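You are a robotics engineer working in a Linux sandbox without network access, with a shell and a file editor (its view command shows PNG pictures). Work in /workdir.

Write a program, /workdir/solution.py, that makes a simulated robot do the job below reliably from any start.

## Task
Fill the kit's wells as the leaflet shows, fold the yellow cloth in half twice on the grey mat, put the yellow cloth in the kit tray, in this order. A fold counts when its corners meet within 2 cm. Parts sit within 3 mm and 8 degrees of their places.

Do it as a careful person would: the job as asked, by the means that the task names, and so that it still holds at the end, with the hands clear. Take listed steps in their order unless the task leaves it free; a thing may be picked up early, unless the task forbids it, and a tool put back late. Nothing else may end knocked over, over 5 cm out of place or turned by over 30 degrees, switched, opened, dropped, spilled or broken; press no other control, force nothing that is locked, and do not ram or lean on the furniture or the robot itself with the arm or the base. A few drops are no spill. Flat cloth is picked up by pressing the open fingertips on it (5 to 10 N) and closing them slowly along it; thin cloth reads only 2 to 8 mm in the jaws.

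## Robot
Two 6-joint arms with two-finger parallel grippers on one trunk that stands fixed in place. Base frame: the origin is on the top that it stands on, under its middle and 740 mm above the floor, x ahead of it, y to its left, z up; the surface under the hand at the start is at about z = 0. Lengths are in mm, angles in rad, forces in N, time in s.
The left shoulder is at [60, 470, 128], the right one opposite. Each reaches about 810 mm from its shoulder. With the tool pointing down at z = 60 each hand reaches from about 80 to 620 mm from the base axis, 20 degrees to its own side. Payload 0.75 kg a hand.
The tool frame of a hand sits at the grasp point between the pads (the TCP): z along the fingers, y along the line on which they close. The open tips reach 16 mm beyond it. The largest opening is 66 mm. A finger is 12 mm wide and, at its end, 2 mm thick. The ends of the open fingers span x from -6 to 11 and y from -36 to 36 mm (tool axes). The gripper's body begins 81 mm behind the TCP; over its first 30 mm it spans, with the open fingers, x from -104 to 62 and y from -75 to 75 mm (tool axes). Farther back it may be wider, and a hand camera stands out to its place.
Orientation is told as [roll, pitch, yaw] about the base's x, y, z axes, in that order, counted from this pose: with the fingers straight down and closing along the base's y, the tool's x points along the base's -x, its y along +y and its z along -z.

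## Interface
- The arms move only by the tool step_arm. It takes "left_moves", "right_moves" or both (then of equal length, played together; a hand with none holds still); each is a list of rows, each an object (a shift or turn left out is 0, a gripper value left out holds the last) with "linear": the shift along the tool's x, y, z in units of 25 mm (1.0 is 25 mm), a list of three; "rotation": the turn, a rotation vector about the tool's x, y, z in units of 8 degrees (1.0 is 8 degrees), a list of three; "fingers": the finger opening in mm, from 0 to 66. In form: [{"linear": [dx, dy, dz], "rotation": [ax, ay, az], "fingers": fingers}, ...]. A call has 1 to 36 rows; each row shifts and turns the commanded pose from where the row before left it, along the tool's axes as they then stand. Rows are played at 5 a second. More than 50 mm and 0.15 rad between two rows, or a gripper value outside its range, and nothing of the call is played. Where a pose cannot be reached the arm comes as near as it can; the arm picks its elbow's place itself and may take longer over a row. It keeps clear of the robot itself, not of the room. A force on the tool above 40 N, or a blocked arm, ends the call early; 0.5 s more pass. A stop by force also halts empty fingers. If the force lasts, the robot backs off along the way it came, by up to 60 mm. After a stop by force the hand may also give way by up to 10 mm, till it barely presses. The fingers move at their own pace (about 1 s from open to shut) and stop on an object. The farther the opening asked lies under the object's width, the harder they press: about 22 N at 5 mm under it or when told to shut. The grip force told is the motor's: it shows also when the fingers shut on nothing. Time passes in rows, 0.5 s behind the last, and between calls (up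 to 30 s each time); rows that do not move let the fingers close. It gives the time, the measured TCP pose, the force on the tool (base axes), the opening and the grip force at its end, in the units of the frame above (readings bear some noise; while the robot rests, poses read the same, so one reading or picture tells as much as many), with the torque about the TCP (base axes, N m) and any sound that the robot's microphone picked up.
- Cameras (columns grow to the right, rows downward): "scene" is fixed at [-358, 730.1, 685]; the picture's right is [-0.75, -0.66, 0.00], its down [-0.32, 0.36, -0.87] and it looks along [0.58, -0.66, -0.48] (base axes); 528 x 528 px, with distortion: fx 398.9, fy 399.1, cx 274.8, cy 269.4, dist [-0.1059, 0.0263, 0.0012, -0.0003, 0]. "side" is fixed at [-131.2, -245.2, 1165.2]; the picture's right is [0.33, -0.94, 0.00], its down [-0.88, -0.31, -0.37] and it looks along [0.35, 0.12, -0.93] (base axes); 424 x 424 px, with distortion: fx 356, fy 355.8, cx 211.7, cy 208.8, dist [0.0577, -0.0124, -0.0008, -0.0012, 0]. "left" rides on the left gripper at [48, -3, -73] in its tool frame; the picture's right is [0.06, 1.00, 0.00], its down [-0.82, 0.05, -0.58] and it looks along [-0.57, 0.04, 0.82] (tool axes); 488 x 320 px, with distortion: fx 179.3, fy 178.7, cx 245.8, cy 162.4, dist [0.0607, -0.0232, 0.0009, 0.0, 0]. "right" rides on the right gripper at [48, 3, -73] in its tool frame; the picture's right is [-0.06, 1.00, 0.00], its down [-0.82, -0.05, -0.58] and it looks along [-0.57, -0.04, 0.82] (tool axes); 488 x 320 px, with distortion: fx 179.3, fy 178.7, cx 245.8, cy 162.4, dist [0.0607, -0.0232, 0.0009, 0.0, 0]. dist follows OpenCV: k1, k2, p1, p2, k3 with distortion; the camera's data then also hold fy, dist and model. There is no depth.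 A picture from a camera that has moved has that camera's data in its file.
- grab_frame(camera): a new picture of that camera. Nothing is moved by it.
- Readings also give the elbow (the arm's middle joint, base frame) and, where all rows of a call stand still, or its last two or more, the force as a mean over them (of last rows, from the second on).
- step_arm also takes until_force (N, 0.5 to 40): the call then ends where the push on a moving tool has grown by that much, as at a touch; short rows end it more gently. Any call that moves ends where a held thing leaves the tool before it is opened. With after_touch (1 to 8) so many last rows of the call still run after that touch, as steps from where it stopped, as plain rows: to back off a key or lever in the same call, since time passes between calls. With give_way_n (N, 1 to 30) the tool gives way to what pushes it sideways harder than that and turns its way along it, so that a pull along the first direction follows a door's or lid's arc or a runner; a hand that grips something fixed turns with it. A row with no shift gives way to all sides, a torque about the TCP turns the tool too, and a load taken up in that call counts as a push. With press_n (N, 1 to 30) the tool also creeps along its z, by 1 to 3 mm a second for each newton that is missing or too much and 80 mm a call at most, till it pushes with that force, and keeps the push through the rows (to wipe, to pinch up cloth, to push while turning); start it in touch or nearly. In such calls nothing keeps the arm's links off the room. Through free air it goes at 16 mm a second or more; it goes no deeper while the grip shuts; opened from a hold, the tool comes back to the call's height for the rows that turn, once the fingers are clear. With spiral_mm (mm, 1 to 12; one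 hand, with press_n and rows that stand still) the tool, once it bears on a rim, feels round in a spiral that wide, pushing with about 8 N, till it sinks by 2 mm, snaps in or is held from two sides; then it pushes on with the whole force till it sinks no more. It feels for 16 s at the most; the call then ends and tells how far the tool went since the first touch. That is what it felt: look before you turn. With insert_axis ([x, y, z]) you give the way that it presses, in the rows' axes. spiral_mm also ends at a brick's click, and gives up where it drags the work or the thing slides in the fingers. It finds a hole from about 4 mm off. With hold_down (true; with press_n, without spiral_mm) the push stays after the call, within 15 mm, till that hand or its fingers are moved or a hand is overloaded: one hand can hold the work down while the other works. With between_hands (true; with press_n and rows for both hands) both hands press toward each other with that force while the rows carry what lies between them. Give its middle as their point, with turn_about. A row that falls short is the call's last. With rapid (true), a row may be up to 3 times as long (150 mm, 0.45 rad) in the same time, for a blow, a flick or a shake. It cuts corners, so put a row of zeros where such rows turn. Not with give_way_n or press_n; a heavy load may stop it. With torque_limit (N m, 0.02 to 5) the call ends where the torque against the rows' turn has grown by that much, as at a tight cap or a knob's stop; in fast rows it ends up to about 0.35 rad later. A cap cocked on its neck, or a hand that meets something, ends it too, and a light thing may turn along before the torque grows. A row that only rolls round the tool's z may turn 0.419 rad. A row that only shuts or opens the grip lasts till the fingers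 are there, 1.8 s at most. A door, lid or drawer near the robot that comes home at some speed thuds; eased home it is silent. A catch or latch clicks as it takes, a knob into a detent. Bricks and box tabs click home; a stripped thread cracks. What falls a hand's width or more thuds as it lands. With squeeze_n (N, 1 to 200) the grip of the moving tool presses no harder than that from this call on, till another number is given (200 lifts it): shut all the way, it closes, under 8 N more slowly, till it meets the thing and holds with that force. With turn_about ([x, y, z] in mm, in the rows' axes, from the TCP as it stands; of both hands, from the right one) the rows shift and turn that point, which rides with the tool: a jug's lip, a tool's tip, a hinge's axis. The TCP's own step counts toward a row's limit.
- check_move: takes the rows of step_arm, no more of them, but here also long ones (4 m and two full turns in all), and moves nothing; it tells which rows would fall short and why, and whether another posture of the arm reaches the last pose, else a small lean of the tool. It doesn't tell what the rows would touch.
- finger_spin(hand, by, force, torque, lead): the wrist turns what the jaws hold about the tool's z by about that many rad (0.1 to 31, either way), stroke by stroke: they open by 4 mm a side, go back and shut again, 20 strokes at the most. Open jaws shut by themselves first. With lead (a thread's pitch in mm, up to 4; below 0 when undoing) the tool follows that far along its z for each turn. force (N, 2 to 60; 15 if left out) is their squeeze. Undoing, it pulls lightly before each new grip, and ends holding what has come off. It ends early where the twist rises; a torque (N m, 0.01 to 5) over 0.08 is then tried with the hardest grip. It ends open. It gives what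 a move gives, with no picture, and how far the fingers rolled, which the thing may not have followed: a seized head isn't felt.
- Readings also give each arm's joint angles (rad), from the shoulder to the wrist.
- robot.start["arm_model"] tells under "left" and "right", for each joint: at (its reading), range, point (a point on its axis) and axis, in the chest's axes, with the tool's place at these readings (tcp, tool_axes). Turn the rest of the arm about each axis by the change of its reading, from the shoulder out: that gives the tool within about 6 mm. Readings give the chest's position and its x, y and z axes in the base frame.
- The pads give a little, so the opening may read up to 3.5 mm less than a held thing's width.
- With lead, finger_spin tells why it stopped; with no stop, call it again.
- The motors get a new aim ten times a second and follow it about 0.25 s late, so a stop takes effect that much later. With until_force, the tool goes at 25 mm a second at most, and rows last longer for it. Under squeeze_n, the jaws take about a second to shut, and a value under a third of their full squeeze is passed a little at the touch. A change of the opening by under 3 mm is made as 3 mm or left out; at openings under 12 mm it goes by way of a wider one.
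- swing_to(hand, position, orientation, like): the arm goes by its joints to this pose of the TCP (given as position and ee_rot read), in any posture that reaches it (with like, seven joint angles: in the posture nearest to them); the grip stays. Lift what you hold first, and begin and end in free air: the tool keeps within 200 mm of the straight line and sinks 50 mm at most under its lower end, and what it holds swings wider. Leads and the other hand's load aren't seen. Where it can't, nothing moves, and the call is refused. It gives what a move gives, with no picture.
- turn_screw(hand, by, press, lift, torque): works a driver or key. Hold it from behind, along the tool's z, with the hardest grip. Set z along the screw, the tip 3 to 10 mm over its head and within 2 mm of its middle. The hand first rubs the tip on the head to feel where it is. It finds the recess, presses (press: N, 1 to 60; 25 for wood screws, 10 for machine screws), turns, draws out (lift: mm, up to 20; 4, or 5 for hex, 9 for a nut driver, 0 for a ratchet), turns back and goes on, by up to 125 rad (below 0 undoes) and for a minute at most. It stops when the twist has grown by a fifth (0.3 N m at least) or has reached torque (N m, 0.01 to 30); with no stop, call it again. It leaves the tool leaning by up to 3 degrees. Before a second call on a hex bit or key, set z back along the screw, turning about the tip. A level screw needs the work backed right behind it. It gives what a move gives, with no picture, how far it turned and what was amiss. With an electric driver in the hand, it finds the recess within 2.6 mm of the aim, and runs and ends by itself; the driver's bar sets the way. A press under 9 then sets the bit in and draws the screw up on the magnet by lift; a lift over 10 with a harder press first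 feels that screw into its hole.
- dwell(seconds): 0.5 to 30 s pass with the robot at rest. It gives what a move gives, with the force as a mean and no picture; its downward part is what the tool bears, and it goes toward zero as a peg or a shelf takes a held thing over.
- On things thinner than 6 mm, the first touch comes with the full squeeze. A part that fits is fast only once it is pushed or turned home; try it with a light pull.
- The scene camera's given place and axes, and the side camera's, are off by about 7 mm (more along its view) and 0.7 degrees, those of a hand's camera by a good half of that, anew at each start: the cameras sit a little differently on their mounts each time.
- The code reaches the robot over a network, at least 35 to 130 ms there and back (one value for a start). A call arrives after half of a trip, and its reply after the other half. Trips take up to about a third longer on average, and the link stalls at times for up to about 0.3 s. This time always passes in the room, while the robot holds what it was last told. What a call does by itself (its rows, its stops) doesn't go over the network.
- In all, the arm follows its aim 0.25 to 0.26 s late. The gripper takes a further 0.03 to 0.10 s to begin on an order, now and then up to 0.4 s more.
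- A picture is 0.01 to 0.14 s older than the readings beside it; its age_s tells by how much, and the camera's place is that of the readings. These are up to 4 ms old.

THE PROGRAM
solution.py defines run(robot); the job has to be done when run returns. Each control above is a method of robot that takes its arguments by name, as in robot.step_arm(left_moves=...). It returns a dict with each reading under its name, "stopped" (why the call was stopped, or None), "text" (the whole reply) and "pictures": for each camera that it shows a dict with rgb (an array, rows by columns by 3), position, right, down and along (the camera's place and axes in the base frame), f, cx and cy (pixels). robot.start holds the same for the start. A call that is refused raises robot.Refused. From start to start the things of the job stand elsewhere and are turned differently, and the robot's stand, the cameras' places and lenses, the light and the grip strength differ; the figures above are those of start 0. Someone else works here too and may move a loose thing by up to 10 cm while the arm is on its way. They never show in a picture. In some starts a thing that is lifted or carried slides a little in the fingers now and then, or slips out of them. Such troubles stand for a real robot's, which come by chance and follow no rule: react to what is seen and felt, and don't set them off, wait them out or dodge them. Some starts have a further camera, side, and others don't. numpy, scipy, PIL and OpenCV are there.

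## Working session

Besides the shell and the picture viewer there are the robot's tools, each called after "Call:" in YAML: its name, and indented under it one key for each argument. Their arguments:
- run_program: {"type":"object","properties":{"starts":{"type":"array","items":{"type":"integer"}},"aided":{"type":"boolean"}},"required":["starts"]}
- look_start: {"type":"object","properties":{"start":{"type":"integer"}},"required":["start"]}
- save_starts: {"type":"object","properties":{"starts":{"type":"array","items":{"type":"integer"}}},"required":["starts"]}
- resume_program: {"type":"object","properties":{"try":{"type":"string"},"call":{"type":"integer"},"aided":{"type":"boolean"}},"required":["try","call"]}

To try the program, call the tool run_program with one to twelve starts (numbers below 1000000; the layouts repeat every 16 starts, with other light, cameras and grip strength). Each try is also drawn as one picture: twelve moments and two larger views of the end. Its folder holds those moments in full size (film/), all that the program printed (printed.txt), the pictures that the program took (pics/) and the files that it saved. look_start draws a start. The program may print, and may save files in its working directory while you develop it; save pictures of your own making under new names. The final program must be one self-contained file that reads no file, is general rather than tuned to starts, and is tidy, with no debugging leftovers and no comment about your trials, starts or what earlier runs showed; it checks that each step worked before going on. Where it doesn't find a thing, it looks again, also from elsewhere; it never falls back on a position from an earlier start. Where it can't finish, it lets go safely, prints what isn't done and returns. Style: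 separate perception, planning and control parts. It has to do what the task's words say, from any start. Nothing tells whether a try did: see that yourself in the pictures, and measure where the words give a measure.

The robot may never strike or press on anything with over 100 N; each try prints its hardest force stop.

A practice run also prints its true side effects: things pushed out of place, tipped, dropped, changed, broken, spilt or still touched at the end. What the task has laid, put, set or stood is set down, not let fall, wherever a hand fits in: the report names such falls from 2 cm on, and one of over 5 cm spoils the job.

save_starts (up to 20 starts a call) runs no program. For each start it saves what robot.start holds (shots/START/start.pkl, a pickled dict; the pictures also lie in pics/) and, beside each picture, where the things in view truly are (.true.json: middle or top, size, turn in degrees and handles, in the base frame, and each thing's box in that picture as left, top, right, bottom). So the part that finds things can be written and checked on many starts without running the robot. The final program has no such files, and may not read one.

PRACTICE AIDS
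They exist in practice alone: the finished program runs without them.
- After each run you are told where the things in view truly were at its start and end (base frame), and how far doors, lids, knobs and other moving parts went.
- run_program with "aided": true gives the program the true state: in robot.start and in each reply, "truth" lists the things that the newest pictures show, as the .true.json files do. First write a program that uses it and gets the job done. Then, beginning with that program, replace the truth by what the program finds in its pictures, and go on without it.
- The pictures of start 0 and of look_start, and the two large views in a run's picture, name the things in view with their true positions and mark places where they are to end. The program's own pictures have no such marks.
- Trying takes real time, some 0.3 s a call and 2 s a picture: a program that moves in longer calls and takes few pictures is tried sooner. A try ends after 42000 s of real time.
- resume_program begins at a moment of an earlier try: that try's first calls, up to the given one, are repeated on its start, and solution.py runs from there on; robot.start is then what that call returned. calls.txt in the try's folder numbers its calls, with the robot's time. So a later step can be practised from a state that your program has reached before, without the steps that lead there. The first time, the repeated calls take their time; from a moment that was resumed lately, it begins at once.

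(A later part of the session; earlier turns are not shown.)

```bash
cd /workdir && cat src/65_grips.py && cat src/84_cloth.py
```

```text
class Grips:
    """The hands as they drag, pinch, carry and release the cloth."""

    def __init__(self, driver, scene):
        self.driver, self.scene, self.hands = driver, scene, driver.hands

    def park(self, name):
        """Takes a hand out of the other's way; that one gives way first if it has to."""
        try:
            if norm(self.hands[name].goal.p - PARKS[name].p) > 30:
                self.driver.swing(self.scene, name, PARKS[name], FULL_GAP)
        except Hindered:
            for each in (OTHER[name], name):
                self.driver.swing(self.scene, each, PARKS[each], FULL_GAP)

    def approach(self, sweeps):
        """Brings the hands above their first stops."""
        if "right" not in sweeps:
            self.park("right")
        elif norm((self.hands["left"].goal.p - sweeps["right"].poses[0].p)[:2]) < 300:
            self.park("left")
        for name in sorted(sweeps, reverse=True):
            self.driver.swing(self.scene, name, sweeps[name].poses[0].shifted(HOVER * Z), sweeps[name].gap)

    def hover(self, sweeps, height):
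        goals = {name: sweep.poses[0].shifted(height * Z) for name, sweep in sweeps.items()}
        if any(norm(self.hands[name].goal.p - goal.p) > 1 for name, goal in goals.items()) and self.driver.move(goals, speed=120):
            raise Hindered("a hand met something")

    def set_down(self, sweeps, tolerance, force):
        """Presses the fingertips on the cloth with a force; with none, they just stand at their height."""
        above = {name: sweep.poses[0].shifted(12 * Z) for name, sweep in sweeps.items()}
        self.hover(sweeps, 32)
        for name in sweeps:
            self.hands[name].accept()
        if self.driver.move(above, speed=50):
            raise Hindered("a hand met something")
        self.driver.settle(above, tolerance=tolerance, tries=4, upright=0 if force else 1)
        self.driver.move({name: sweep.poses[0] for name, sweep in sweeps.items()}, speed=25)
        LOG("touch", *[f"{name[0]} {(sweep.poses[0].inverse()(self.hands[name].pose(TIP)) - TIP) * [1, -sweep.side, -1]}" for name, sweep in sweeps.items()])
        if force:
            self.driver.press(sweeps, force)

    def drag(self, move):
        """Draws the cloth along under the fingertips."""
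        self.set_down(move.sweeps, 3.0, move.force)
        self.driver.move({name: sweep.poses[1] for name, sweep in move.sweeps.items()}, speed=60)
        self.driver.relax()
        self.lift(move.sweeps)

    def lay(self, move):
        """Grasps the cloth, takes it through the stops and lets go."""
        if move.kind == "second fold":
            self.pinch_in_turn(move.sweeps, move.force)
        elif move.kind == "stow":
            self.clasp(move.sweeps, move.force)
        else:
            self.pinch(move.sweeps, move.force)
        SNAP(move.kind + " pinch")
        self.carry(move.sweeps, slice(1, move.summit + 1))
        SNAP(move.kind + " hang")
        self.carry(move.sweeps, slice(move.summit + 1, None))
        self.driver.settle({name: sweep.poses[-1] for name, sweep in move.sweeps.items()}, tolerance=1.5, tries=2, upright=1)
        SNAP(move.kind + " land")
        self.let_go(move.sweeps, drawn=move.kind != "second fold")

    def pinch(self, sweeps, force):
        """Presses the open fingertips on the cloth and shuts them along it."""
        self.set_down(sweeps, 1.0, force)
        self.driver.shut_slowly(sweeps)
        self.check_hold(sweeps)

    def pinch_in_turn(self, sweeps, force):
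        """Pinches the closed edge and draws it on, so that the table's drag arches both layers up to the open edge, and shuts on them there."""
        right, left = sweeps["right"], sweeps["left"]
        self.hover(sweeps, 45)
        self.pinch({"right": right}, force)
        raised = right.poses[0].shifted(ARCH_HEIGHTS["right"] * Z)
        self.driver.move({"right": [raised, right.poses[1]], "left": [self.hands["left"].goal, left.poses[1].shifted(40 * Z)]}, 40, {"left": ARCH_GAP})
        SNAP("tent")
        self.driver.move({"left": left.poses[1]}, speed=50)
        self.driver.settle({"left": left.poses[1]}, tolerance=1.5, tries=2, upright=1)
        SNAP("tent down")
        self.driver.shut_slowly(["left"])
        self.check_hold(sweeps)

    def clasp(self, sweeps, force):
        """Shuts the outer finger on a fold that lies before the inner one."""
        self.set_down(sweeps, 1.2, force)
        self.driver.slide_fingers({name: sweep.side for name, sweep in sweeps.items()}, 0)
        self.check_hold(sweeps)

    def check_hold(self, names):
        self.driver.relax()
        LOG("pinched", *[f"{name[0]} {round(self.hands[name].force[2])}N gap {self.hands[name].gap}" for name in names])
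        if min(self.hands[name].gap for name in names) < 0.7:
            raise Hindered("a hand has missed the cloth")

    def carry(self, sweeps, stops):
        """Takes the hands through some of their stops together, to the end even if the cloth slips from one."""
        routes = {name: sweep.poses[stops] for name, sweep in sweeps.items()}
        for _ in range(4):
            if not self.driver.move(routes, speed=105):
                return
            passed = min(np.argmin([norm(pose.p - self.hands[name].pose.p) for pose in route]) for name, route in routes.items())
            routes = {name: route[passed:] for name, route in routes.items()}

    def let_go(self, sweeps, drawn):
        """Opens the hands a little and draws them on, so that the pinched ridge falls over as a fold; if not drawn it stays raised."""
        self.driver.grip({name: self.hands[name].gap + RELEASE_GAP for name in sweeps})
        if drawn:
            self.driver.move({name: self.hands[name].goal.shifted(3 * Z - DRAW_OFF * sweep.side * unit(sweep.poses[-1].R[:, 1] * [1, 1, 0]))
                              for name, sweep in sweeps.items()}, speed=60)
        self.lift(sweeps)

    def give_up(self, sweeps):
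        """Smooths out what the hands have pinched, and leaves them clear of it."""
        self.driver.relax()
        self.driver.slide_fingers(dict.fromkeys(sweeps, 0), max(sweep.gap for sweep in sweeps.values()) + 4)
        self.lift(sweeps)

    def lift(self, names):
        self.driver.move({name: self.hands[name].goal.shifted(70 * Z) for name in names}, speed=80)


# ======================================================================================
# The job: the cloth
# ======================================================================================

class Cloth:
    """Opens and folds the cloth and lays it in the tray, judging from its outline after each move what has to come next."""

    FOLDS_AFTER = {"hang": 0, "first fold": 1, "second fold": 2}
    MOST_MOVES = 45

    def __init__(self, driver, scene, outline):
        self.driver, self.scene, self.outline = driver, scene, outline
        self.grips, self.planner = Grips(driver, scene), ClothPlanner(driver.arms, scene)
        self.folds, self.made, self.left_at = 0, [], []

    def fold_twice(self):
        self.look(self.outline.centre)
        self.work_till(lambda: self.folds == 2)

    def stow(self):
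        self.work_till(lambda: self.outline.lies_in_bay(self.scene.tray))
        if self.folds < 2:
            raise Unfinished("the cloth lies in the tray, but its folds have shifted")

    def work_till(self, is_done):
        failures, shifted = 0, False
        for _ in range(self.MOST_MOVES):
            moves = list(itertools.islice(self.planner.next_moves(self.outline, self.folds, self.made, self.left_at), failures + 1))
            if not moves:
                raise Unfinished("the hands can't get at the cloth")
            move, spot = moves[-1], self.outline.centre
            LOG("MOVE", move.kind, round(merit_of(move.sweeps)), {n: (s.poses[0](TIP), np.round(s.poses[0].R[:, 2] * 100), np.round(s.poses[-1].R[:, 2] * 100)) for n, s in move.sweeps.items()})
            try:
                self.grips.approach(move.sweeps)
                shifted = not shifted and any(self.outline.has_moved(self.driver.look(name)) for name in move.sweeps)
                if not shifted:
                    self.make(move)
                    failures, spot = 0, move.middle
            except Hindered as reason:
                LOG("HINDERED", reason)
                failures += 1
            self.look(spot)
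            if self.folds and not self.outline.has_folds(self.folds):
                self.folds, self.made = 0, ["misfold"]
            if is_done():
                return
        raise Unfinished("the cloth doesn't come to lie as it should")

    def make(self, move):
        try:
            self.grips.drag(move) if move.is_drag else self.grips.lay(move)
        except Hindered:
            self.grips.give_up(move.sweeps)
            raise
        self.folds = self.FOLDS_AFTER.get(move.kind, self.folds)
        self.made.append(move.kind)
        self.left_at = [move.sweeps[name].poses[-1](TIP) for name in sorted(move.sweeps)]

    def look(self, spot):
        """Finds the cloth's outline round a spot; looks on where it goes out of sight, and elsewhere if it isn't there."""
        views, elsewhere, unsure = [], list(SEARCH_SPOTS), 0
        while unsure < 3:
            name = "right" if spot[1] < -100 else "left"
            self.grips.park(OTHER[name])
            for pose in cloth_lookouts(self.driver.arms[name], spot, (150, 90, 70)[self.folds]):
                with contextlib.suppress(Hindered):
                    self.driver.swing(self.scene, name, pose, FULL_GAP)
                views.append(self.driver.look(name))
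            self.outline = Outline(views, self.scene, spot, 400, 2)
            if self.outline.area < 0.05 * CLOTH_SIDE ** 2:
                if not elsewhere:
                    raise Unfinished("the cloth can't be found")
                spot, views = elsewhere.pop(), []
            elif self.outline.sure.mean() > 0.97:
                break
            else:
                spot, unsure = self.outline.points[~self.outline.sure].mean(0), unsure + 1
        LOOKED(self, len(views))


# ======================================================================================
# The job as a whole
# ======================================================================================

def run(robot):
    driver, undone = Driver(robot), ["fill the wells", "fold the cloth twice", "put the folded cloth in the tray"]
    try:
        scene, outline = survey(driver)
        kit, cloth = Kit(driver, scene), Cloth(driver, scene, outline)
        kit.fill()
        undone.pop(0)
        cloth.fold_twice()
        undone.pop(0)
        kit.check_tray()
        cloth.stow()
        print("Done: the wells are filled, and the cloth is folded twice and lies in the tray.")
    except (Unfinished, robot.Refused) as reason:
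        print(f"Not done: {', '.join(undone)}.  Reason: {reason}.")
        with contextlib.suppress(robot.Refused):
            driver.retire()
```

```bash
cd /workdir && cat src/55_cloth_plans.py
```

```text
# ======================================================================================
# Planning: sweeps with the cloth
# ======================================================================================

# How a hand may lean: about the line on which its fingers close, and toward the inner finger.
LEVEL_LEANS = grid([0, -7, 7, -14, 14, -21, 21, -28, 28], [0]) * DEG
FREE_LEANS = np.r_[grid([0, -7, 7, -14, 14, -21, 21, -28, 28, -38, 38, -50, 50], [0]), grid([0, -14, 14, -28, 28, -42, 42], [-18, 18]),
                   grid([0, -20, 20, -38, 38], [-38, 38])] * DEG
HOVER = 90.0
RELEASE_GAP, DRAW_OFF = 13.0, 24.0
IMPOSSIBLE = -500


@dataclass
class Stop:
    """A place that the fingertips pass and the way from them in which the inner finger lies.

    The hand may turn from that way by play.  If it is to be level, both fingertips are equally high.
    """
    point: np.ndarray
    inner: np.ndarray
    play: float = 0.0
    level: bool = False


@dataclass
class Sweep:
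    """The tool poses of one hand from its pinch to its release; side is that of the inner finger along the tool's y."""
    poses: list
    surfaces: list
    side: int
    gap: float
    merit: float


def rate(room, ease=1.0):
    """What it costs to have this little room round an arm, and this little ease in its joints."""
    return room - 16 + 30 * np.minimum(ease - 0.3, 0) - 1e3 * ((room < 2) | (ease < 0.04))


class Choices:
    """All ways in which a hand can stand at each of its stops, and how good they are by room and reach."""

    def __init__(self, arm, scene, stops, gap, side):
        self.side, self.gap, self.stages = side, gap, []
        for stop in stops:
            body = tips = hand_points(gap if stop is stops[0] else 8)
            if stop is stops[-1] and self.stages:
                body = np.r_[body, hand_points(RELEASE_GAP + 5)[::2] - side * DRAW_OFF * Y]
            leans = FREE_LEANS if self.stages and not stop.level else LEVEL_LEANS
            stances = np.array([(*lean, turn) for lean in leans for turn in {0, -stop.play, stop.play}])
            yaw = bearing(side * stop.inner) - np.pi / 2
            poses = [tool_pose(stop.point, yaw + turn, pitch, -side * toward) * Pose(-TIP) for pitch, toward, turn in stances]
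            poses = [pose.shifted(max(0.1 - pose(tips)[:, 2].min(), 0) * Z) for pose in poses]
            joints = np.array([arm.joints(pose) for pose in poses])
            ease = np.array([arm.margin(q) for q in joints])
            kept = np.flatnonzero(ease >= min(0.04, ease.max()))
            poses, surfaces = [poses[index] for index in kept], np.float32([arm.surfaces(q, body) for q in joints[kept]])
            merit = rate(self.room(scene, surfaces), ease[kept]) - 5 * norm(stances[kept] * [1, 1.5, 3])
            if not self.stages:
                above = [arm.joints(pose.shifted(HOVER * Z)) for pose in poses]
                merit += rate(self.room(scene, np.array([arm.surfaces(q, body) for q in above])), np.array([arm.margin(q) for q in above])) / 2
                merit -= 20 * stances[kept, 0] ** 2
            good = np.argsort(-merit)[:40]
            self.stages.append(([poses[index] for index in good], joints[kept][good], surfaces[good], merit[good], stances[kept, 0][good]))

    @staticmethod
    def room(scene, surfaces):
        return room_for(scene, np.maximum(surfaces[:, 0], [-np.inf, -np.inf, 0]))

    def best(self, stiffness, others=None):
        """The best sweep, if twisting the cloth costs stiffness and the other arm has these surfaces at the stops."""
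        totals, trails, last = np.zeros(1), [[]], None
        for index, (_, joints, surfaces, merit, pitches) in enumerate(self.stages):
            if others is not None:
                merit = merit + rate(room_beside(others[index], surfaces))
            table = totals[:, None] + merit
            if last is not None:
                steps = abs(last[0][:, None] - joints)[..., 3:].max(-1)
                table = table - 6 * steps - 1e3 * (steps > 2.6) - stiffness * abs(last[1][:, None] - pitches)
            totals, trails, last = table.max(0), [trails[before] + [choice] for choice, before in enumerate(table.argmax(0))], (joints, pitches)
        chosen = list(zip(self.stages, trails[totals.argmax()]))
        return Sweep([stage[0][choice] for stage, choice in chosen], [stage[2][choice] for stage, choice in chosen],
                     self.side, self.gap, totals.max())


def merit_of(sweeps):
    return sum(sweep.merit for sweep in sweeps.values())


def best_sweeps(arms, scene, stops, gap, stiffness):
    """The best way to take one hand, or both together, through their stops, leaning as room and reach need."""
    choices = {name: [Choices(arms[name], scene, own, gap, side) for side in (1, -1)] for name, own in stops.items()}

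    def best(name, others=None):
        return max((choice.best(stiffness, others) for choice in choices[name]), key=lambda sweep: sweep.merit)

    alone = {name: best(name) for name in stops}
    if len(stops) == 1 or merit_of(alone) < IMPOSSIBLE:
        return alone
    plans = []
    for first, second in itertools.permutations(stops):
        plan = {first: best(first, [[stop.point + np.outer(np.arange(0, 240, 20), Z)] * 2 for stop in stops[second]])}
        for name, other in ((second, first), (first, second), (second, first)):
            plan[name] = best(name, plan[other].surfaces)
        plans.append(plan)
    return max(plans, key=merit_of)


def is_clear_between(arms, scene, sweeps):
    """Whether there is room and reach on the legs from stop to stop too."""
    paths = joint_paths(arms, {name: sweep.poses for name, sweep in sweeps.items()}, 200)
    surfaces = {name: np.array([arms[name].surfaces(q, hand_points(8)) for q in path]) for name, path in paths.items()}
    if len(sweeps) == 2 and min(room_beside(*pair) for pair in zip(*surfaces.values())) <= 0:
        return False
    return all(Choices.room(scene, surfaces[name]).min() > 0 and min(map(arms[name].margin, path)) > -0.1 for name, path in paths.items())


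def plan_sweeps(arms, scene, stops, gap, stiffness=0.0):
    """The sweeps through the stops; None if there is no room or reach for them."""
    for part in ({name: own[:1] for name, own in stops.items()}, stops):
        sweeps = best_sweeps(arms, scene, part, gap, stiffness)
        if merit_of(sweeps) < IMPOSSIBLE:
            return None
    if not is_clear_between(arms, scene, sweeps):
        LOG("not clear between")
        return None
    return sweeps


# ======================================================================================
# Planning: what to do with the cloth
# ======================================================================================

SPREAD_GAP, FOLD_GAP, ARCH_GAP, STOW_GAP = 42, 44, 62, 38
ARCH_DRAW, ARCH_HEIGHTS = 45, {"right": 22, "left": 9}
# Where the folded edge is laid, the best place first, and the way there: x in that place's frame, z, and a swerve in degrees.
STRIP_PLACES = [placed(x, y, -37 * DEG) * Pose(50 * X) for x, y in ((210, 112), (212, 124), (198, 112), (200, 126), (225, 124))]
STRIP_WAY = [(-178, 155, 0), (-158, 129, 0), (-113, 117, 0), (-22, 26, 0), (0, 7, 0)]
PACKET_PLACES = [placed(x, y, yaw * DEG) for x, y, yaw in ((182, 58, -128), (190, 55, -135), (172, 72, -135), (195, 70, -128), (172, 58, -150))]
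PACKET_WAY = [(-190, 155, -20), (-170, 129, -20), (-133, 116, 0), (-48, 25, 0), (-30, 11, 0), (0, 9, 0)]
BEHIND_FOLD = -57 * X


@dataclass
class Move:
    """Something to do with the cloth: the hands' sweeps, where its middle will lie then, and how hard the fingertips press at first."""
    kind: str
    sweeps: dict
    middle: np.ndarray
    force: float

    @property
    def is_drag(self):
        """Whether the cloth is only drawn over the table, from one stop to another."""
        return all(len(sweep.poses) == 2 for sweep in self.sweeps.values())

    @property
    def summit(self):
        """The number of the highest stop, at which the cloth is left a moment to come to rest."""
        return int(np.argmax([pose(TIP)[2] for pose in next(iter(self.sweeps.values())).poses]))


def turning(start, end, share):
    return heading(bearing(start) + share * wrap(bearing(end) - bearing(start)))


def line_across(start, end):
    """A frame midway between two points with its y toward the second, and half their distance."""
    return placed(*(start + end)[:2] / 2, bearing(np.cross(end - start, Z))), norm(end - start) / 2


def middle_line(outline, way):
    """The same for the line that halves the cloth across this way."""
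    tips = outline.quad(way)
    return line_across(*(tips[[0, 3]] + tips[[1, 2]]) / 2)


def gate_of(scene):
    """A frame in the gap between the mast and the nearest part in its well, with its x on the way into the tray's bay."""
    part = min(PARTS, key=lambda part: norm(scene.tray(part.well.p)))
    well = at_height(scene.tray(part.well.p), 0)
    return line_across(ROBOT_FOOTPRINTS[0][2] * unit(well), well - part.radius * unit(well))[0]


def edge_options(outline, creased):
    """Pairs of corners to lift the cloth by, anticlockwise, those first that are likeliest to be the ends of one of its edges.

    Each comes with whether that is sure, which it isn't near the creased places.
    """
    corners, options = outline.corners(), []
    merits = {corner: corner.merit * all(norm((corner.tip - place)[:2]) > 70 for place in creased) for corner in corners}
    for first, second in itertools.permutations(corners, 2):
        edge, way = outline.edge(first, second), unit(second.tip - first.tip)
        if len(edge) <= len(outline.points) / 2 and 225 < norm(second.tip - first.tip) < 345:
            passed = max([c.merit for c in corners if 0 < (c.place - first.place) % len(outline.points) < len(edge) + 30], default=0)
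            bow = abs(np.cross(edge - first.tip, way)[:, 2]).max()
            straight, whole = np.exp(-(bow / 30) ** 2), np.exp(-((norm(np.diff(edge, axis=0)).sum() - CLOTH_SIDE) / 30) ** 2)
            sure = min(merits[first], merits[second]) > 0.45 + 0.2 * way[1] and bow < 24 and whole > 0.5
            options.append((merits[first] + merits[second] + straight + whole - 0.5 * passed + sure * (3 - way[1] / 2), first, second, sure))
    return [option[1:] for option in sorted(options, key=lambda option: -option[0])]


def spread_stops(pinches, place):
    """Stops that lift the cloth till it hangs from both hands, and lay it out along a frame's x, with the held edge tucked in at its origin."""
    way = np.sign(place.R[0, 0])
    ends = np.array([pinches[name].point for name in ("right", "left")])
    across, half, stops = unit(ends[1] - ends[0]), norm(ends[1] - ends[0]) / 2, {}
    inner = np.sign(pinches["left"].inner @ np.cross(across, Z)) * way * place.R[:, 0]
    path = [(-268, 300), (-258, 240), (-215, 218), (-113, 105), (-40, 25), (0, 6)]
    for name, side in (("right", -1), ("left", 1)):
        pinch = pinches[name]
        halfway = (ends.mean(0) + place(path[0][0] * X)) / 2 + side * (half - 3) * turning(across, way * place.R[:, 1], 0.5)
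        stops[name] = [pinch, Stop(pinch.point - side * 3 * across + 70 * Z, pinch.inner, 20 * DEG),
                       Stop(halfway + 220 * Z, turning(pinch.inner, inner, 0.5), 20 * DEG)]
        stops[name] += [Stop(place([x, way * side * half, z]), inner) for x, z in path]
    return stops


def folding_stops(line, spots, place, way):
    """Stops that pinch the cloth at spots along a frame's y, lift it till its halves hang together, and lay it down by a way to a place.

    Its free end brushes the table in passing and so trails flat, and the rest comes down drawn tight.
    With a swerve the left hand starts farther back, turned by that angle about the right one, and so brushes longer.
    """
    stops = {}
    for name, y in spots.items():
        slack = y - np.sign(y)
        stops[name] = [Stop(line(y * Y), -line.R[:, 0]), Stop(line([0, slack, 153]), -line.R[:, 0])]
        for x, z, swerve in way:
            frame = place * placed(x, spots["right"], swerve * DEG)
            stops[name].append(Stop(frame([0, slack - spots["right"], z]), -frame.R[:, 0], level=z < 30))
    return stops


def in_a_row(made, kind):
    return len(list(itertools.takewhile(lambda move: move.startswith(kind), made[::-1])))


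class ClothPlanner:
    """Gives the moves for which there is room and reach, the best first."""

    def __init__(self, arms, scene):
        self.arms, self.scene = arms, scene
        far_edge = grid([132], np.linspace(-170, 170, 12), [5])
        squares = [placed(x, 165, 0) for x in range(255, 210, -5)]
        self.square = next((square for square in squares if room_for(scene, square(far_edge)) > 10), squares[-1])

    def next_moves(self, outline, folds, made, left_at):
        """Moves that bring the job on from so many folds; made lists the kinds of move so far, and left_at is where the fingers last let go."""
        if folds:
            yield from self.second_folds(outline) if folds == 1 else self.stows(outline)
            yield from self.shifts(outline, (STRIP_PLACES, PACKET_PLACES)[folds - 1][0](BEHIND_FOLD))
            yield from self.hangs(outline, left_at[-1])
        else:
            if outline.has_folds(0, np.clip(1.5 * (len(made) - 7), 0, 12)):
                yield from self.first_folds(outline)
            yield from self.opening_moves(outline, made, left_at)

    def opening_moves(self, outline, made, left_at):
        pulled, slid, share = in_a_row(made, "pull"), in_a_row(made, "slide"), outline.area / CLOTH_SIDE ** 2
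        if made == ["misfold"] or (share < 0.5 and pulled >= 4) or (share < 0.3 and in_a_row(made, "hang") == 1):
            yield from self.hangs(outline, left_at[-1])
        if (in_a_row(made, "spread") and share > 0.75) or (0 < slid < 3 and share < 0.95):
            way = 1 if made[-1].endswith("near") else -1
            for sign in (1, -1):
                yield from itertools.islice(self.unrollings(outline, sign * way), 1)
        pulls = self.pulls(outline, left_at[-1] if pulled else np.inf)
        if len(made) < 2 or (share > 0.9 and pulled < 4):
            yield from itertools.islice(pulls, 1)
        for first, second, sure in edge_options(outline, [] if pulled or slid else left_at)[:5] if share > 0.4 else []:
            if sure or pulled >= 5:
                yield from itertools.islice(self.spreads(outline, first, second), 1)
        yield from pulls

    def moves(self, kind, stops, middle, gap, force, stiffness=20):
        """The move through these stops, or none if it can't be made."""
        sweeps = plan_sweeps(self.arms, self.scene, stops, gap, stiffness)
        return [Move(kind, sweeps, middle, force)] if sweeps else []

    def drags(self, kind, point, shift, middle):
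        """Moves that draw a point of the cloth along under the shut fingertips of either hand."""
        for name, yaw in itertools.product(self.arms, np.array([0, 90, 45, -45]) * DEG):
            yield from self.moves(kind, {name: [Stop(place, heading(yaw), level=True) for place in (point, point + shift)]}, middle, 0, 6)

    def lies_free(self, points, margin):
        """Whether these points are on the mat and clear of all things."""
        return room_for(self.scene, points + margin * Z) > margin and (abs(self.scene.mat.inverse()(points)[:, :2]) <= MAT_HALF[:2] + 1).all()

    def pull_options(self, outline, last):
        """Corners and shifts to draw them outward by, those first that take up most slack and leave the cloth nearest to its place."""
        corners, options = outline.outer_corners(), []
        for index, corner in enumerate(corners):
            others = np.roll([other.tip for other in corners], -index, 0)[1:]
            spans, full = norm(corner.tip - others), (CLOTH_SIDE - 4) * np.sqrt([1, 2, 1])
            ways = unit(np.linspace(unit(corner.tip - others[0]), unit(corner.tip - others[2]), 9))
            for shift in (ways[:, None] * np.arange(30, 340, 15)[:, None]).reshape(-1, 3):
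                goal = corner.tip + shift
                drawn = norm(goal - others)
                tips = np.r_[[goal], goal + np.minimum(drawn, full)[:, None] * unit(others - goal)]
                taken_up = np.minimum(drawn - spans, np.maximum(np.minimum(4 * (full - spans - 6), 1.2 * (full - spans) + 30), 0))
                merit = taken_up @ [1, 0.5, 1] * (0.6 + 0.4 * corner.merit) * (0.4 if norm(corner.tip - last) < 60 else 1)
                (x, y, _), middle = self.square.inverse()([goal, tips.mean(0)])
                merit -= norm(middle * [1, 0.6, 0]) ** 2 / 60 + (abs(x) - 0.75 * abs(y)) ** 2 / 80 + 0.05 * norm(shift)
                if x < 146 and y < 222:
                    options.append((merit, corner, shift, tips))
        for _, corner, shift, tips in sorted(options, key=lambda option: -option[0]):
            trail = np.r_[np.linspace(tips, np.roll(tips, 1, 0), 12).reshape(-1, 3), np.linspace(corner.tip, tips[0], 12)]
            if room_for(self.scene, trail + 6 * Z) > 6 and self.lies_free(tips[:1], 6):
                yield corner, shift

    def pulls(self, outline, last):
        """Moves that draw a corner outward over the table."""
        for corner, shift in itertools.islice(self.pull_options(outline, last), 0, 90, 3):
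            point = outline.foothold(corner.tip, corner.inward, 12)
            if point is not None:
                LOG("PULL", corner.tip, shift, WHICH(corner), round(norm(point - corner.tip)))
                yield from itertools.islice(self.drags("pull", point, shift, self.square(-20 * X)), 1)

    def shifts(self, outline, goal):
        """Moves that draw the folded cloth to a goal by its leading edge."""
        shift = goal - outline.centre
        lead = outline.points[(unit(outline.points - outline.centre) @ shift).argmax()]
        return self.drags("shift", lead - 25 * unit(shift), shift, goal) if norm(shift) > 25 else []

    def spreads(self, outline, first, second):
        """Moves that lift the cloth by a pair of corners and lay it out, away from the robot or toward it."""
        inner = np.cross(Z, unit(second.tip - first.tip))
        points = [outline.foothold(corner.tip, inner, SPREAD_GAP) for corner in (first, second)]
        if any(point is None for point in points) or norm(points[0] - points[1]) < 190:
            return
        options = [("spread away", ("right", "left"), placed(103, 0, 0))]
        options += [("spread near", ("left", "right"), placed(x, y, np.pi)) for x, y in ((-155, 40), (-145, 30), (-130, 30), (-120, 10))]
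        for kind, names, place in options:
            pinches, place = {name: Stop(point, inner) for name, point in zip(names, points)}, self.square * place
            if unit(pinches["left"].point - pinches["right"].point)[1] > -0.2:
                LOG("SPREAD", kind, place.p, [(c.tip[:2], WHICH(c)) for c in (first, second)])
                yield from self.moves(kind, spread_stops(pinches, place), place(-130 * X), SPREAD_GAP, 5, stiffness=0)

    def unrollings(self, outline, way):
        """Moves that draw the spread cloth away (way 1) or near (-1), so that a tuck in the trailing edge rolls out."""
        edge, _ = line_across(*outline.quad(way * X)[1:3])
        for shift in grid([65, 50], [0, 20, -20, 40, -40, 60, -60], [0]) @ edge.R.T:
            if self.lies_free(outline.points[::10] + shift, 4):
                stops = [Stop(edge(-25 * X) + step, edge.R[:, 1]) for step in (0, shift)]
                yield from self.moves("slide away" if way > 0 else "slide near", {"left": stops}, outline.centre + shift, 60, 6)

    def hangs(self, outline, fold):
        """Moves that lift the top layer by a corner far from a fold till all folds fall open, and lay the cloth out again."""
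        corners = sorted(outline.corners(), key=lambda corner: -norm(corner.tip - fold) - 40 * corner.merit)
        for corner, (x, y, yaw) in itertools.product(corners, ((110, 125, 47), (80, 140, 58), (-95, 110, 125))):
            point, place = outline.foothold(corner.tip, corner.inward, SPREAD_GAP), self.square * placed(x, y, yaw * DEG)
            if point is not None:
                LOG("HANG", corner.tip, WHICH(corner), yaw)
                stops = [Stop(point, corner.inward, 15 * DEG), Stop(point + 90 * Z, corner.inward, 20 * DEG)]
                stops += [Stop(place([x, 0, z]), -place.R[:, 0], play * DEG) for x, z, play in ((-270, 340, 40), (-200, 240, 20), (25, 35, 0), (-5, 6, 0))]
                yield from self.moves("hang", {"left": stops}, place(-170 * X), SPREAD_GAP, 2, stiffness=0)

    def first_folds(self, outline):
        """Moves that pinch the flat cloth at both ends of its middle line, and lay it down as a strip."""
        line, half = middle_line(outline, X)
        for place in STRIP_PLACES:
            stops = folding_stops(line, {"right": 20 - half, "left": half - 20}, place, STRIP_WAY)
            yield from self.moves("first fold", stops, place(BEHIND_FOLD), FOLD_GAP, 8)

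    def second_folds(self, outline):
        """Moves that pinch both layers of the strip at the ends of its middle line, and lay it down as a packet that faces the gate."""
        tips = outline.quad(X)
        along = max(tips[1] - tips[0], tips[3] - tips[0], key=norm)
        line, half = middle_line(outline, along * np.sign(along @ gate_of(self.scene).R[:, 0]))
        for place in PACKET_PLACES:
            stops = folding_stops(line * Pose(ARCH_DRAW * Y), {"right": half - 14, "left": 18 - half}, place, PACKET_WAY)
            for name, (first, *_) in stops.items():
                stops[name][:1] = [Stop(first.point + shift, first.inner, level=True) for shift in (-ARCH_DRAW * line.R[:, 1], ARCH_HEIGHTS[name] * Z)]
            yield from self.moves("second fold", stops, place(BEHIND_FOLD), FOLD_GAP, 8)

    def stows(self, outline):
        """Moves that take the packet by its raised fold and draw it low over the rim into the tray's bay, so that it never hangs."""
        gate, tray = gate_of(self.scene), self.scene.tray
        tips = outline.quad(gate.R[:, 0])
        back, edge = (tips[0] + tips[3]) / 2, line_across(*tips[1:3])[0]
        way = [Stop(gate([x, 0, z]), -gate.R[:, 0]) for x, z in ((-25, 53), (40, 58))]
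        way += [Stop(tray(point), tray.R @ heading(turn * DEG), level=point[2] < 40) for point, turn in
                (((-42, 55, 58), 75), ((-38, -10, 48), 90), ((-34, -42, 30), 90), ((-32, -62, TRAY_FLOOR + 10), 90))]
        for deeper, height, force in ((0, 5.5, 0), (8, 0, 7), (8, 0, 9)):
            point = edge([edge.inverse()(back)[0] + 124 + (STOW_GAP - deeper) / 2, 0, height])
            stops = [Stop(point, -edge.R[:, 0]), Stop(point + edge.R @ [5, 0, 25], -edge.R[:, 0])] + way
            yield from self.moves("stow", {"right": stops}, at_height(tray(-32 * X), 0), STOW_GAP + deeper, force)


def cloth_lookouts(arm, spot, spread):
    """Tool poses from which a hand's camera sees the table round a spot, strip by strip, from as nearly above as it can."""
    toward = np.sign(arm.shoulder[1])
    poses = []
    for x, y in np.array([(-0.45, 0.95), (0.45, 0.3), (-0.45, -0.3), (0.45, -0.95)]) * [spread, toward * spread]:
        target = at_height(spot, 0) + [x, y, 0]
        options = (gaze(arm, target + [0, toward * 70, height] + back * unit((arm.shoulder - target) * [1, 1, 0]), target, -toward * 90 * DEG)
                   for back in (0, 40, -40, 80, -80, 120, 170, 230, 300) for height in (330, 290))
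        poses += itertools.islice((pose for pose in options if arm.margin(arm.joints(pose)) > 0.06), 1)
    return poses


def gaze(arm, eye, spot, yaw):
    """A tool pose with the camera at eye that has a spot in the part of its picture that the fingers leave free."""
    level = tool_pose([0, 0, 0], yaw).R
    sight, wanted = level @ unit([-0.25, 0, 1]), unit(spot - eye)
    R = rotation(unit(np.cross(sight, wanted)) * np.arccos(sight @ wanted)) @ level
    return Pose(eye - R @ arm.mount.p, R)
```

```bash
cd /workdir && cat exps/037.py && cat dev/dryjob.py && cat dev/dry.py && cat dev/peek2.py
```

```text
import sys; sys.path.insert(0,'/workdir/dev')
from job import *
def before(r):
    line0=P.Kit.line_up; state=dict(done=True,n=0)
    def line_up(k,part,hold,above):
        if not state['done'] and part is PARTS[(START//3)%5]:
            state['done']=True
            if START%3==0: raise Hindered('forced')
            r.say('forced tray shift'); k.scene.set_tray(k.scene.tray.nudged(np.array([-22,-14,0,0,0,.07])))
        return line0(k,part,hold,above)
    P.Kit.line_up=line_up
    if START%2==0:
        pinch0=P.Grips.pinch
        def pinch(g,sw,force):
            if list(sw)==['left'] and r.move.kind=='second fold' and not state['n']: state['n']=1; force=3; r.say('light press')
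            pinch0(g,sw,force)
        P.Grips.pinch=pinch
def after(r,c,kind):
    if kind=='second fold' and START%2==0 and not r.keep.get('forced'):
        r.keep['forced']=True; c.outline.has_folds=lambda *a: False; r.say('forced misfold')
run=job(720,after,before)
"""dryjob.py START: solution.py under its harness on the mock, with made-up outlines"""
import sys,os,json,glob; sys.path.insert(0,'/workdir/dev')
N=int(sys.argv[1]); os.makedirs(f'/tmp/dry_start{N}',exist_ok=True); os.chdir(f'/tmp/dry_start{N}')
from mock import *
k=N%16; arms,sc=pickle.load(open('/workdir/dev/scenes.pkl','rb'))[2]; sc.parts={p:sc.tray*p.well for p in PARTS}; sc.seated=list(PARTS)
start=pickle.load(open(f'/workdir/shots/2/start.pkl','rb'))
start['truth']=[t for f in glob.glob(f'/workdir/shots/2/pics/*.true.json') for t in (lambda j: j if isinstance(j,list) else j.get('things',j.get('truth')))(json.load(open(f)))]
sq=ClothPlanner(arms,sc).square; flat=outline_of(sq*Pose([-25,-20,0])*placed(0,0,.3),148,148)
strip=outline_of(STRIP_PLACES[0]*Pose(-54*X),74,148); packet=outline_of(PACKET_PLACES[0]*Pose(-60*X),72,74)
heap=outline_of(sq*Pose([-75,-70,0]),70,70); after=dict(pull=flat,hang=outline_of(sq*placed(0,0,.8),180,70),stow=outline_of(sc.tray*Pose(-32*X),74,74)); after.update({'first fold':strip,'second fold':packet})
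def survey(d):
    for n,h in d.hands.items(): h.arm=d.arms[n]=arms[n]
    d.move(PARKS); return sc,heap
last=[heap]; make0=Cloth.make
def make(c,m): make0(c,m); last[0]=after.get(m.kind,flat)
Cloth.make=make; P.survey=survey; Kit.fill=Kit.check_tray=lambda k: None; P.Outline=lambda *a: copy.copy(last[0])
g={}; exec(open('/workdir/solution.py').read(),g); g['run'](Mock(start))
print(''.join(l[:170].rstrip()+'\n' for l in open('log.txt') if not any(w in l for w in ('touch','PULL','pinched'))))
"""dry.py LAYOUT..: the cloth's whole course with made-up outlines, on the kinematic mock"""
import sys; sys.path.insert(0,'/workdir/dev')
from mock import *
import time
np.set_printoptions(precision=1,suppress=True,linewidth=200)
P.LOG=lambda *a: a[0] in ('touch','pinched','landed','slid','PULL') or print('   ',*[str(x).replace('array','') for x in a])
S=pickle.load(open('/workdir/dev/scenes.pkl','rb'))
for k in map(int,sys.argv[1:]):
    arms,sc=S[k]; sc.parts={p:sc.tray*p.well for p in PARTS}; sc.seated=list(PARTS); m=Mock(pickle.load(open(f'/workdir/shots/{k}/start.pkl','rb'))); d=Driver(m); t=time.time()
    for n,h in d.hands.items(): h.arm=d.arms[n]=arms[n]
    d.move(PARKS); c=Cloth(d,sc,None); sq=c.planner.square; flat=outline_of(sq*Pose([-25,-20,0])*placed(0,0,.3),148,148)
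    strip=outline_of(STRIP_PLACES[0]*Pose(-54*X),74,148); packet=outline_of(PACKET_PLACES[0]*Pose(-60*X),72,74)
    nxt=[outline_of(sq*Pose([-75,-70,0]),70,70),outline_of(sq*Pose([0,50,0]),140,110),outline_of(sq*Pose([-15,0,0]),125,148),outline_of(sq*Pose([-15,30,0]),130,148),flat,
         strip,outline_of(PACKET_PLACES[0]*Pose(-60*X),90,74),outline_of(sq*placed(0,0,.8),180,70),flat,outline_of(STRIP_PLACES[0]*Pose([-154,150,0]),74,148),strip,packet,outline_of(sc.tray*Pose(-32*X),74,74)]
    c.outline=nxt[0]
    def look(spot):
        name="right" if spot[1] < -100 else "left"; c.grips.park(OTHER[name])
        for pose in cloth_lookouts(d.arms[name],spot,(150,90,70)[c.folds]): d.swing(sc,name,pose,66)
        c.outline=nxt.pop(0)
    c.look=look; worst={}
    def snap(tag):
        worst[tag]=round(float(room_beside(d.hands['left'].surfaces,d.hands['right'].surfaces,40)),1)
    P.SNAP=snap; hover0=Grips.hover
    def hover(g,sw,h): hover0(g,sw,h); snap('hover%d'%len(worst))
    Grips.hover=hover
    c.fold_twice(); c.stow(); d.retire(); Grips.hover=hover0; print(k,len(nxt),m.t,time.time()-t,{a:b for a,b in worst.items() if b<40})
import sys,re; sys.path.insert(0,'/workdir/dev')
from an import *
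# peek2.py pattern cols RUN...
ims=[];lab=[]
for run in sys.argv[3:]:
    L=load(run); seen=set()
    for tag,a,b in L['keep'].get('snaps',[]):
        if re.search(sys.argv[1],tag) and tag not in seen:
            seen.add(tag)
            for c in L['calls'][a:b]:
                if c['name']=='grab_frame' and c['kw']['camera']=='left':
                    im=np.asarray(c['reply']['pictures']['left']['rgb'])[40:220,125:365].astype(float)
                    ims.append(cv2.resize(np.clip(im*1.15,0,255),None,fx=2,fy=2,interpolation=cv2.INTER_CUBIC)); lab.append(f"{run[9:]} {tag}")
sheet(ims,int(sys.argv[2]),labels=lab)
```

```bash
cd /workdir && cat src/60_control.py && cat dev/harness.py
```

```text
# ======================================================================================
# Control: moving the hands
# ======================================================================================

ROW_SHIFT, ROW_TURN, MOST_ROWS = 25.0, 8 * DEG, 36
OTHER = {"left": "right", "right": "left"}
OUT_OF_REACH = "out of reach"
PARKS = {"left": tool_pose([300, 400, 230], -60 * DEG), "right": tool_pose([260, -330, 230], 45 * DEG)}


class Hand:
    """One arm as it is driven: where it is, and what it has been told.

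    The joints stop short of their aim by their friction and hang below it by the arm's weight, so
    the pose that is commanded leads the wanted one by both.
    """

    PLAY = np.array([4.5, 8, 8, 0.5, 1, 5]) * 1e-3
    GIVE = np.array([0, 2.2, 3.2, 13, 13, 0]) * 1e-6

    def __init__(self, name, start):
        self.name = name
        self.arm = Arm(start["arm_model"][name], np.array(start["chest position"]))
        self.take(start)
        self.arm.mount = self.read.inverse() * View(start["pictures"][name]).read_pose
        self.command = self.read
        self.lead, self.bias = np.zeros(6), np.zeros(6)
        self.aim, self.push = self.joints, 0.0

    def take(self, reply):
        roll, pitch, yaw = reply[self.name + "_ee_rot"]
        self.read = tool_pose(reply[self.name + "_position"], yaw, pitch, roll)
        self.joints = self.arm.read_joints(self.read)
        self.gap = reply[self.name + "_finger_gap"]
        self.holds = reply[self.name + "_gripper_force"] > 4 and self.gap > 0.7
        self.force = np.array(reply[self.name + "_wrist_force"])

    @property
    def pose(self):
        """Where the tool truly is."""
        return self.arm.true_pose(self.joints)

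    @property
    def goal(self):
        """Where the tool was last meant to be."""
        return self.arm.true_pose(self.aim)

    @property
    def surfaces(self):
        return self.arm.surfaces(self.joints, hand_points(self.gap))

    def sag(self, q):
        return np.array([0, 0.002 + 0.018 * self.arm.levers(q)[0], 0.010, 0, 0, 0])

    def give(self, q):
        """How far the joints give way to the force with which the fingertips are to push on the table."""
        if not self.push:
            return 0
        heights = np.array([self.arm.read_pose(q + step)(TIP)[2] for step in 1e-3 * np.eye(6)]) - self.arm.read_pose(q)(TIP)[2]
        return self.GIVE * self.push * heights * 1e3

    def row_to(self, q):
        """The row that brings the joints from their last aim to q, or as far toward it as a row can."""
        self.lead = np.clip(self.lead + 5 * (q - self.aim), -self.PLAY, self.PLAY)
        self.aim = q
        step = self.command.inverse() * self.arm.read_pose(self.arm.within_reach(q + self.lead + self.bias - self.sag(q) - self.give(q)))
        shift, turn = step.p, rotation_vector(step.R)
        share = 1 / max(norm(shift) / 49.5, norm(turn) / 0.148, 1)
        self.command = self.command * Pose(share * shift, rotation(share * turn))
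        return {"linear": (share * shift / ROW_SHIFT).tolist(), "rotation": (share * turn / ROW_TURN).tolist()}

    def restart(self, command):
        """Goes on from where the joints are, the robot's commanded pose being this one."""
        self.command, self.aim = command, self.joints
        self.lead, self.bias = np.zeros(6), np.zeros(6)

    def go_on(self):
        """Goes on after the robot has made the pose in which it rests its commanded one."""
        self.command, self.aim, self.bias = self.read, self.joints, self.sag(self.joints)

    def accept(self):
        """Takes the place where the joints have come to rest as their aim, without moving them."""
        self.bias = self.arm.read_joints(self.command) - self.joints - self.lead + self.sag(self.joints)
        self.aim = self.joints


class Driver:
    """Plays paths of true tool poses on the robot and takes pictures."""

    def __init__(self, robot):
        self.robot = robot
        self.hands = {name: Hand(name, robot.start) for name in ("left", "right")}
        self.arms = {name: hand.arm for name, hand in self.hands.items()}

    def take(self, reply):
        for hand in self.hands.values():
            hand.take(reply)
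        return reply

    def look(self, camera):
        view = View(self.robot.grab_frame(camera=camera)["pictures"][camera])
        if camera in self.hands:
            hand = self.hands[camera]
            view.hand, view.gap = camera, hand.gap
            view.joints = hand.arm.read_joints(view.read_pose * hand.arm.mount.inverse())
            view.pose = hand.arm.true_pose(view.joints) * hand.arm.true_mount()
            view.hide_fingers(hand.arm.true_mount())
            view.hide_small(self.hands[OTHER[camera]].surfaces[0], 16)
        return view

    def synchronise(self, name):
        """Makes the commanded pose known again, by a swing to where the hand is."""
        hand = self.hands[name]
        hand.restart(hand.arm.read_pose(hand.arm.within_reach(hand.joints - hand.sag(hand.joints))))
        angles = Rotation.from_matrix(hand.command.R @ POINTING_DOWN).as_euler("xyz")
        try:
            self.take(self.robot.swing_to(hand=name, position=hand.command.p.tolist(), orientation=angles.tolist()))
        except self.robot.Refused:
            LOG("refused sync")

    def play(self, paths, gaps=None, **options):
        """Plays lists of joint angles, one for each row, and gives why that was stopped, if it was.

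        gaps gives a hand's opening, or a list of openings for the rows.
        """
        count = max(len(path) for path in paths.values())
        for first in range(0, count, MOST_ROWS):
            moves, commanded = {}, {}
            for name, path in paths.items():
                hand, rows = self.hands[name], []
                commanded[name] = [hand.command]
                for index in range(first, min(first + MOST_ROWS, count)):
                    rows.append(hand.row_to(path[min(index, len(path) - 1)]))
                    commanded[name].append(hand.command)
                    if gaps and name in gaps:
                        openings = np.atleast_1d(gaps[name])
                        rows[-1]["fingers"] = float(np.clip(openings[min(index, len(openings) - 1)], 0, FULL_GAP))
                moves[name + "_moves"] = rows
            reply = self.take(self.robot.step_arm(**moves, **options))
            stopped = reply["stopped"]
            if stopped:
                for name in paths:
                    hand = self.hands[name]
                    if "on the row's line" in stopped:
                        hand.restart(nearest_on_path(commanded[name], hand.read.p))
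                    else:
                        hand.go_on()
                return stopped
            short = [name for name in paths if any(key.startswith(name + " hand out of reach") for key in reply)]
            for name in short:
                LOG("SHORT", [v for k, v in reply.items() if "out of reach" in k])
                self.synchronise(name)
            if short:
                return OUT_OF_REACH
        return None

    def move(self, routes, speed=200.0, gaps=None, rest=0, **options):
        """Moves hands together along straight lines through poses, and waits rest rows."""
        routes = {name: [self.hands[name].goal] + (route if isinstance(route, list) else [route]) for name, route in routes.items()}
        paths = joint_paths(self.arms, routes, speed)
        return self.play({name: path + path[-1:] * rest for name, path in paths.items()}, gaps, **options)

    def swing(self, scene, name, pose, gap):
        """Takes a hand that stands free to a pose, keeping clear of all things and of the other arm."""
        hand = self.hands[name]
        for _ in range(3):
            rows = free_swing(hand.arm, scene, hand.aim, hand.arm.joints(pose), hand_points(max(gap, hand.gap)), self.hands[OTHER[name]].surfaces)
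            if self.play({name: rows}, {name: gap}) in (None, OUT_OF_REACH):
                return
            self.move({name: hand.goal.shifted(25 * Z)}, speed=60)
        raise Hindered("a hand met something")

    def settle(self, goals, point=TIP, tolerance=0.6, tries=3, upright=0.3):
        """Corrects hands that stand free near their goals till a point of the tool is within tolerance; its height counts by upright."""
        for _ in range(tries):
            off = {}
            for name, goal in goals.items():
                self.hands[name].accept()
                miss = self.hands[name].pose(point) - goal(point)
                if norm(miss * [1, 1, upright]) > tolerance:
                    off[name] = goal if upright else goal.shifted(np.clip(miss[2], -3, 3) * Z)
            if not off:
                return
            self.move(off, speed=20)

    def grip(self, gaps, **options):
        """Opens or shuts fingers where the hands stand."""
        self.take(self.robot.step_arm(**{name + "_moves": [{"fingers": float(gap)}] for name, gap in gaps.items()}, **options))

    def shut_slowly(self, names):
        """Shuts hands in small steps where they stand."""
        first = max(self.hands[name].gap for name in names)
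        rows = [{"fingers": float(gap)} for gap in np.r_[np.linspace(first, 13, 2 + int(first / 7))[1:], 0]]
        if self.take(self.robot.step_arm(**{name + "_moves": rows for name in names}))["stopped"]:
            for name in names:
                self.hands[name].go_on()
            self.slide_fingers(dict.fromkeys(names, 0), 0)

    def slide_fingers(self, sides, gap, **options):
        """Opens or shuts hands slowly, moving each so that its finger on one side (1 or -1, along y) stays put, or rises to keep the other up."""
        hands = {name: self.hands[name] for name in sides}
        starts = {name: (hand.goal, hand.gap) for name, hand in hands.items()}

        def pose_at(name, opening):
            start, first = starts[name]
            shift = sides[name] * (first - opening) / 2 * start.R[:, 1]
            return start.shifted(shift + max(-2 * shift[2], 0) * (opening > first) * Z)

        for _ in range(4):
            ends = {name: np.maximum([hand.gap, gap], 13) for name, hand in hands.items()}
            count = 2 + int(max(np.ptp(pair) for pair in ends.values()) / 5.5)
            openings = {name: np.r_[np.linspace(*ends[name], count)[int(hand.gap > 13):], gap, gap] for name, hand in hands.items()}
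            paths = {name: [hand.arm.joints(pose_at(name, opening)) for opening in openings[name]] for name, hand in hands.items()}
            if not self.play(paths, openings, **options):
                return

    def press(self, names, force):
        """Pushes fingertips that have just been set on the table down with a force."""
        for name in names:
            hand = self.hands[name]
            hand.aim, hand.push = hand.arm.joints(hand.goal.shifted(np.clip(hand.pose(TIP)[2] - 1, 0, 3) * Z)), force
        self.play({name: [self.hands[name].aim] * 2 for name in names})

    def relax(self):
        for hand in self.hands.values():
            hand.push = 0.0

    def retire(self):
        """Sets down what the hands hold, opens them and takes them clear of all things."""
        self.relax()
        for name, hand in self.hands.items():
            self.synchronise(name)
            if hand.holds:
                self.move({name: hand.goal.shifted(-hand.goal(TIP)[2] * Z)}, speed=22, until_force=6)
                self.grip({name: min(hand.gap + 15, FULL_GAP)})
            self.move({name: hand.goal.shifted(max(150 - hand.goal.p[2], 0) * Z)}, speed=80)


class Worker:
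    """Moves one hand about among the things on the table."""

    def __init__(self, driver, scene, name):
        self.driver, self.scene, self.name = driver, scene, name
        self.hand = driver.hands[name]
        self.load = np.zeros((0, 3))

    def move(self, route, gap=None, **options):
        return self.driver.move({self.name: route}, gaps=None if gap is None else {self.name: gap}, **options)

    def travel(self, goal, gap=None, without=()):
        """Brings the hand over all things to the goal, or as near above it as there is room."""
        body = np.r_[hand_points(gap or self.hand.gap), hand_points(self.hand.gap), self.load]
        route = route_over(self.hand.arm, self.scene, self.hand.goal, goal, body, 14, without)
        if route[0].p[2] > self.hand.goal.p[2] + 3:
            self.move(route[0], speed=120)
        return self.move(route[1:], gap)

    def look_round(self, spots, gap=None, without=()):
        """Views of these spots of the table, each from two sides and from above all parts."""
        views = []
        for spot in spots:
            for pose in lookouts(self.hand.arm, spot):
                self.travel(pose, gap, without)
                views.append(self.driver.look(self.name))
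        return views
import sys,pickle,time,traceback,shutil
sys.path.insert(0,'/workdir/dev')
import numpy as np
import prog as P
np.set_printoptions(precision=1,suppress=True,linewidth=200)
class Proxy:
    """records every call; keeps the truth; say() writes to log.txt"""
    def __init__(s,robot):
        s._r=robot; s.start=robot.start; s.Refused=robot.Refused; s.calls=[]; s.truth={}; s.t0=time.time(); s.time=0; s.f=open('log.txt','w'); s.keep={}; s.n=0; s.dump=open('log.pkl','wb')
        s._note('start',{},robot.start); shutil.copy('/workdir/dev/prog.py','prog_used.py')
    def _note(s,name,kw,r):
        for t in r.get('truth',[]) or []:
            if 'centre' in t and not(t['name']=='leaflet' and t['centre'][1]>500): s.truth[t['name']]=t
        s.time=r.get('time',s.time); s.last=r
        pickle.dump(dict(name=name,kw=kw,reply=dict(r),truth=dict(s.truth),time=s.time),s.dump); s.calls.append(dict(name=name))
    def __getattr__(s,name):
        if name.startswith('_'): raise AttributeError(name)
        def call(**kw):
            r=getattr(s._r,name)(**kw); s.n+=1; s._note(name,kw,r)
            if r.get('stopped') and 'until_force' not in kw: s.say('STOP',r['stopped'][:150])
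            return r
        return call
    def say(s,*a): print(f'[{s.n} {s.time:.0f}s]',*a,file=s.f,flush=True)
    def corners(s): return np.array(s.truth['yellow cloth']['own_corners'])
    def save(s): pickle.dump(dict(keep=s.keep),s.dump); s.dump.flush(); s.say('real',round(time.time()-s.t0))
def harnessed(body):
    def run(robot):
        r=Proxy(robot); P.LOG=r.say; P.ROBOT=r
        try: body(r)
        except BaseException: r.say(traceback.format_exc()); print(traceback.format_exc().splitlines()[-1][:80])
        finally: r.save()
    return run
```

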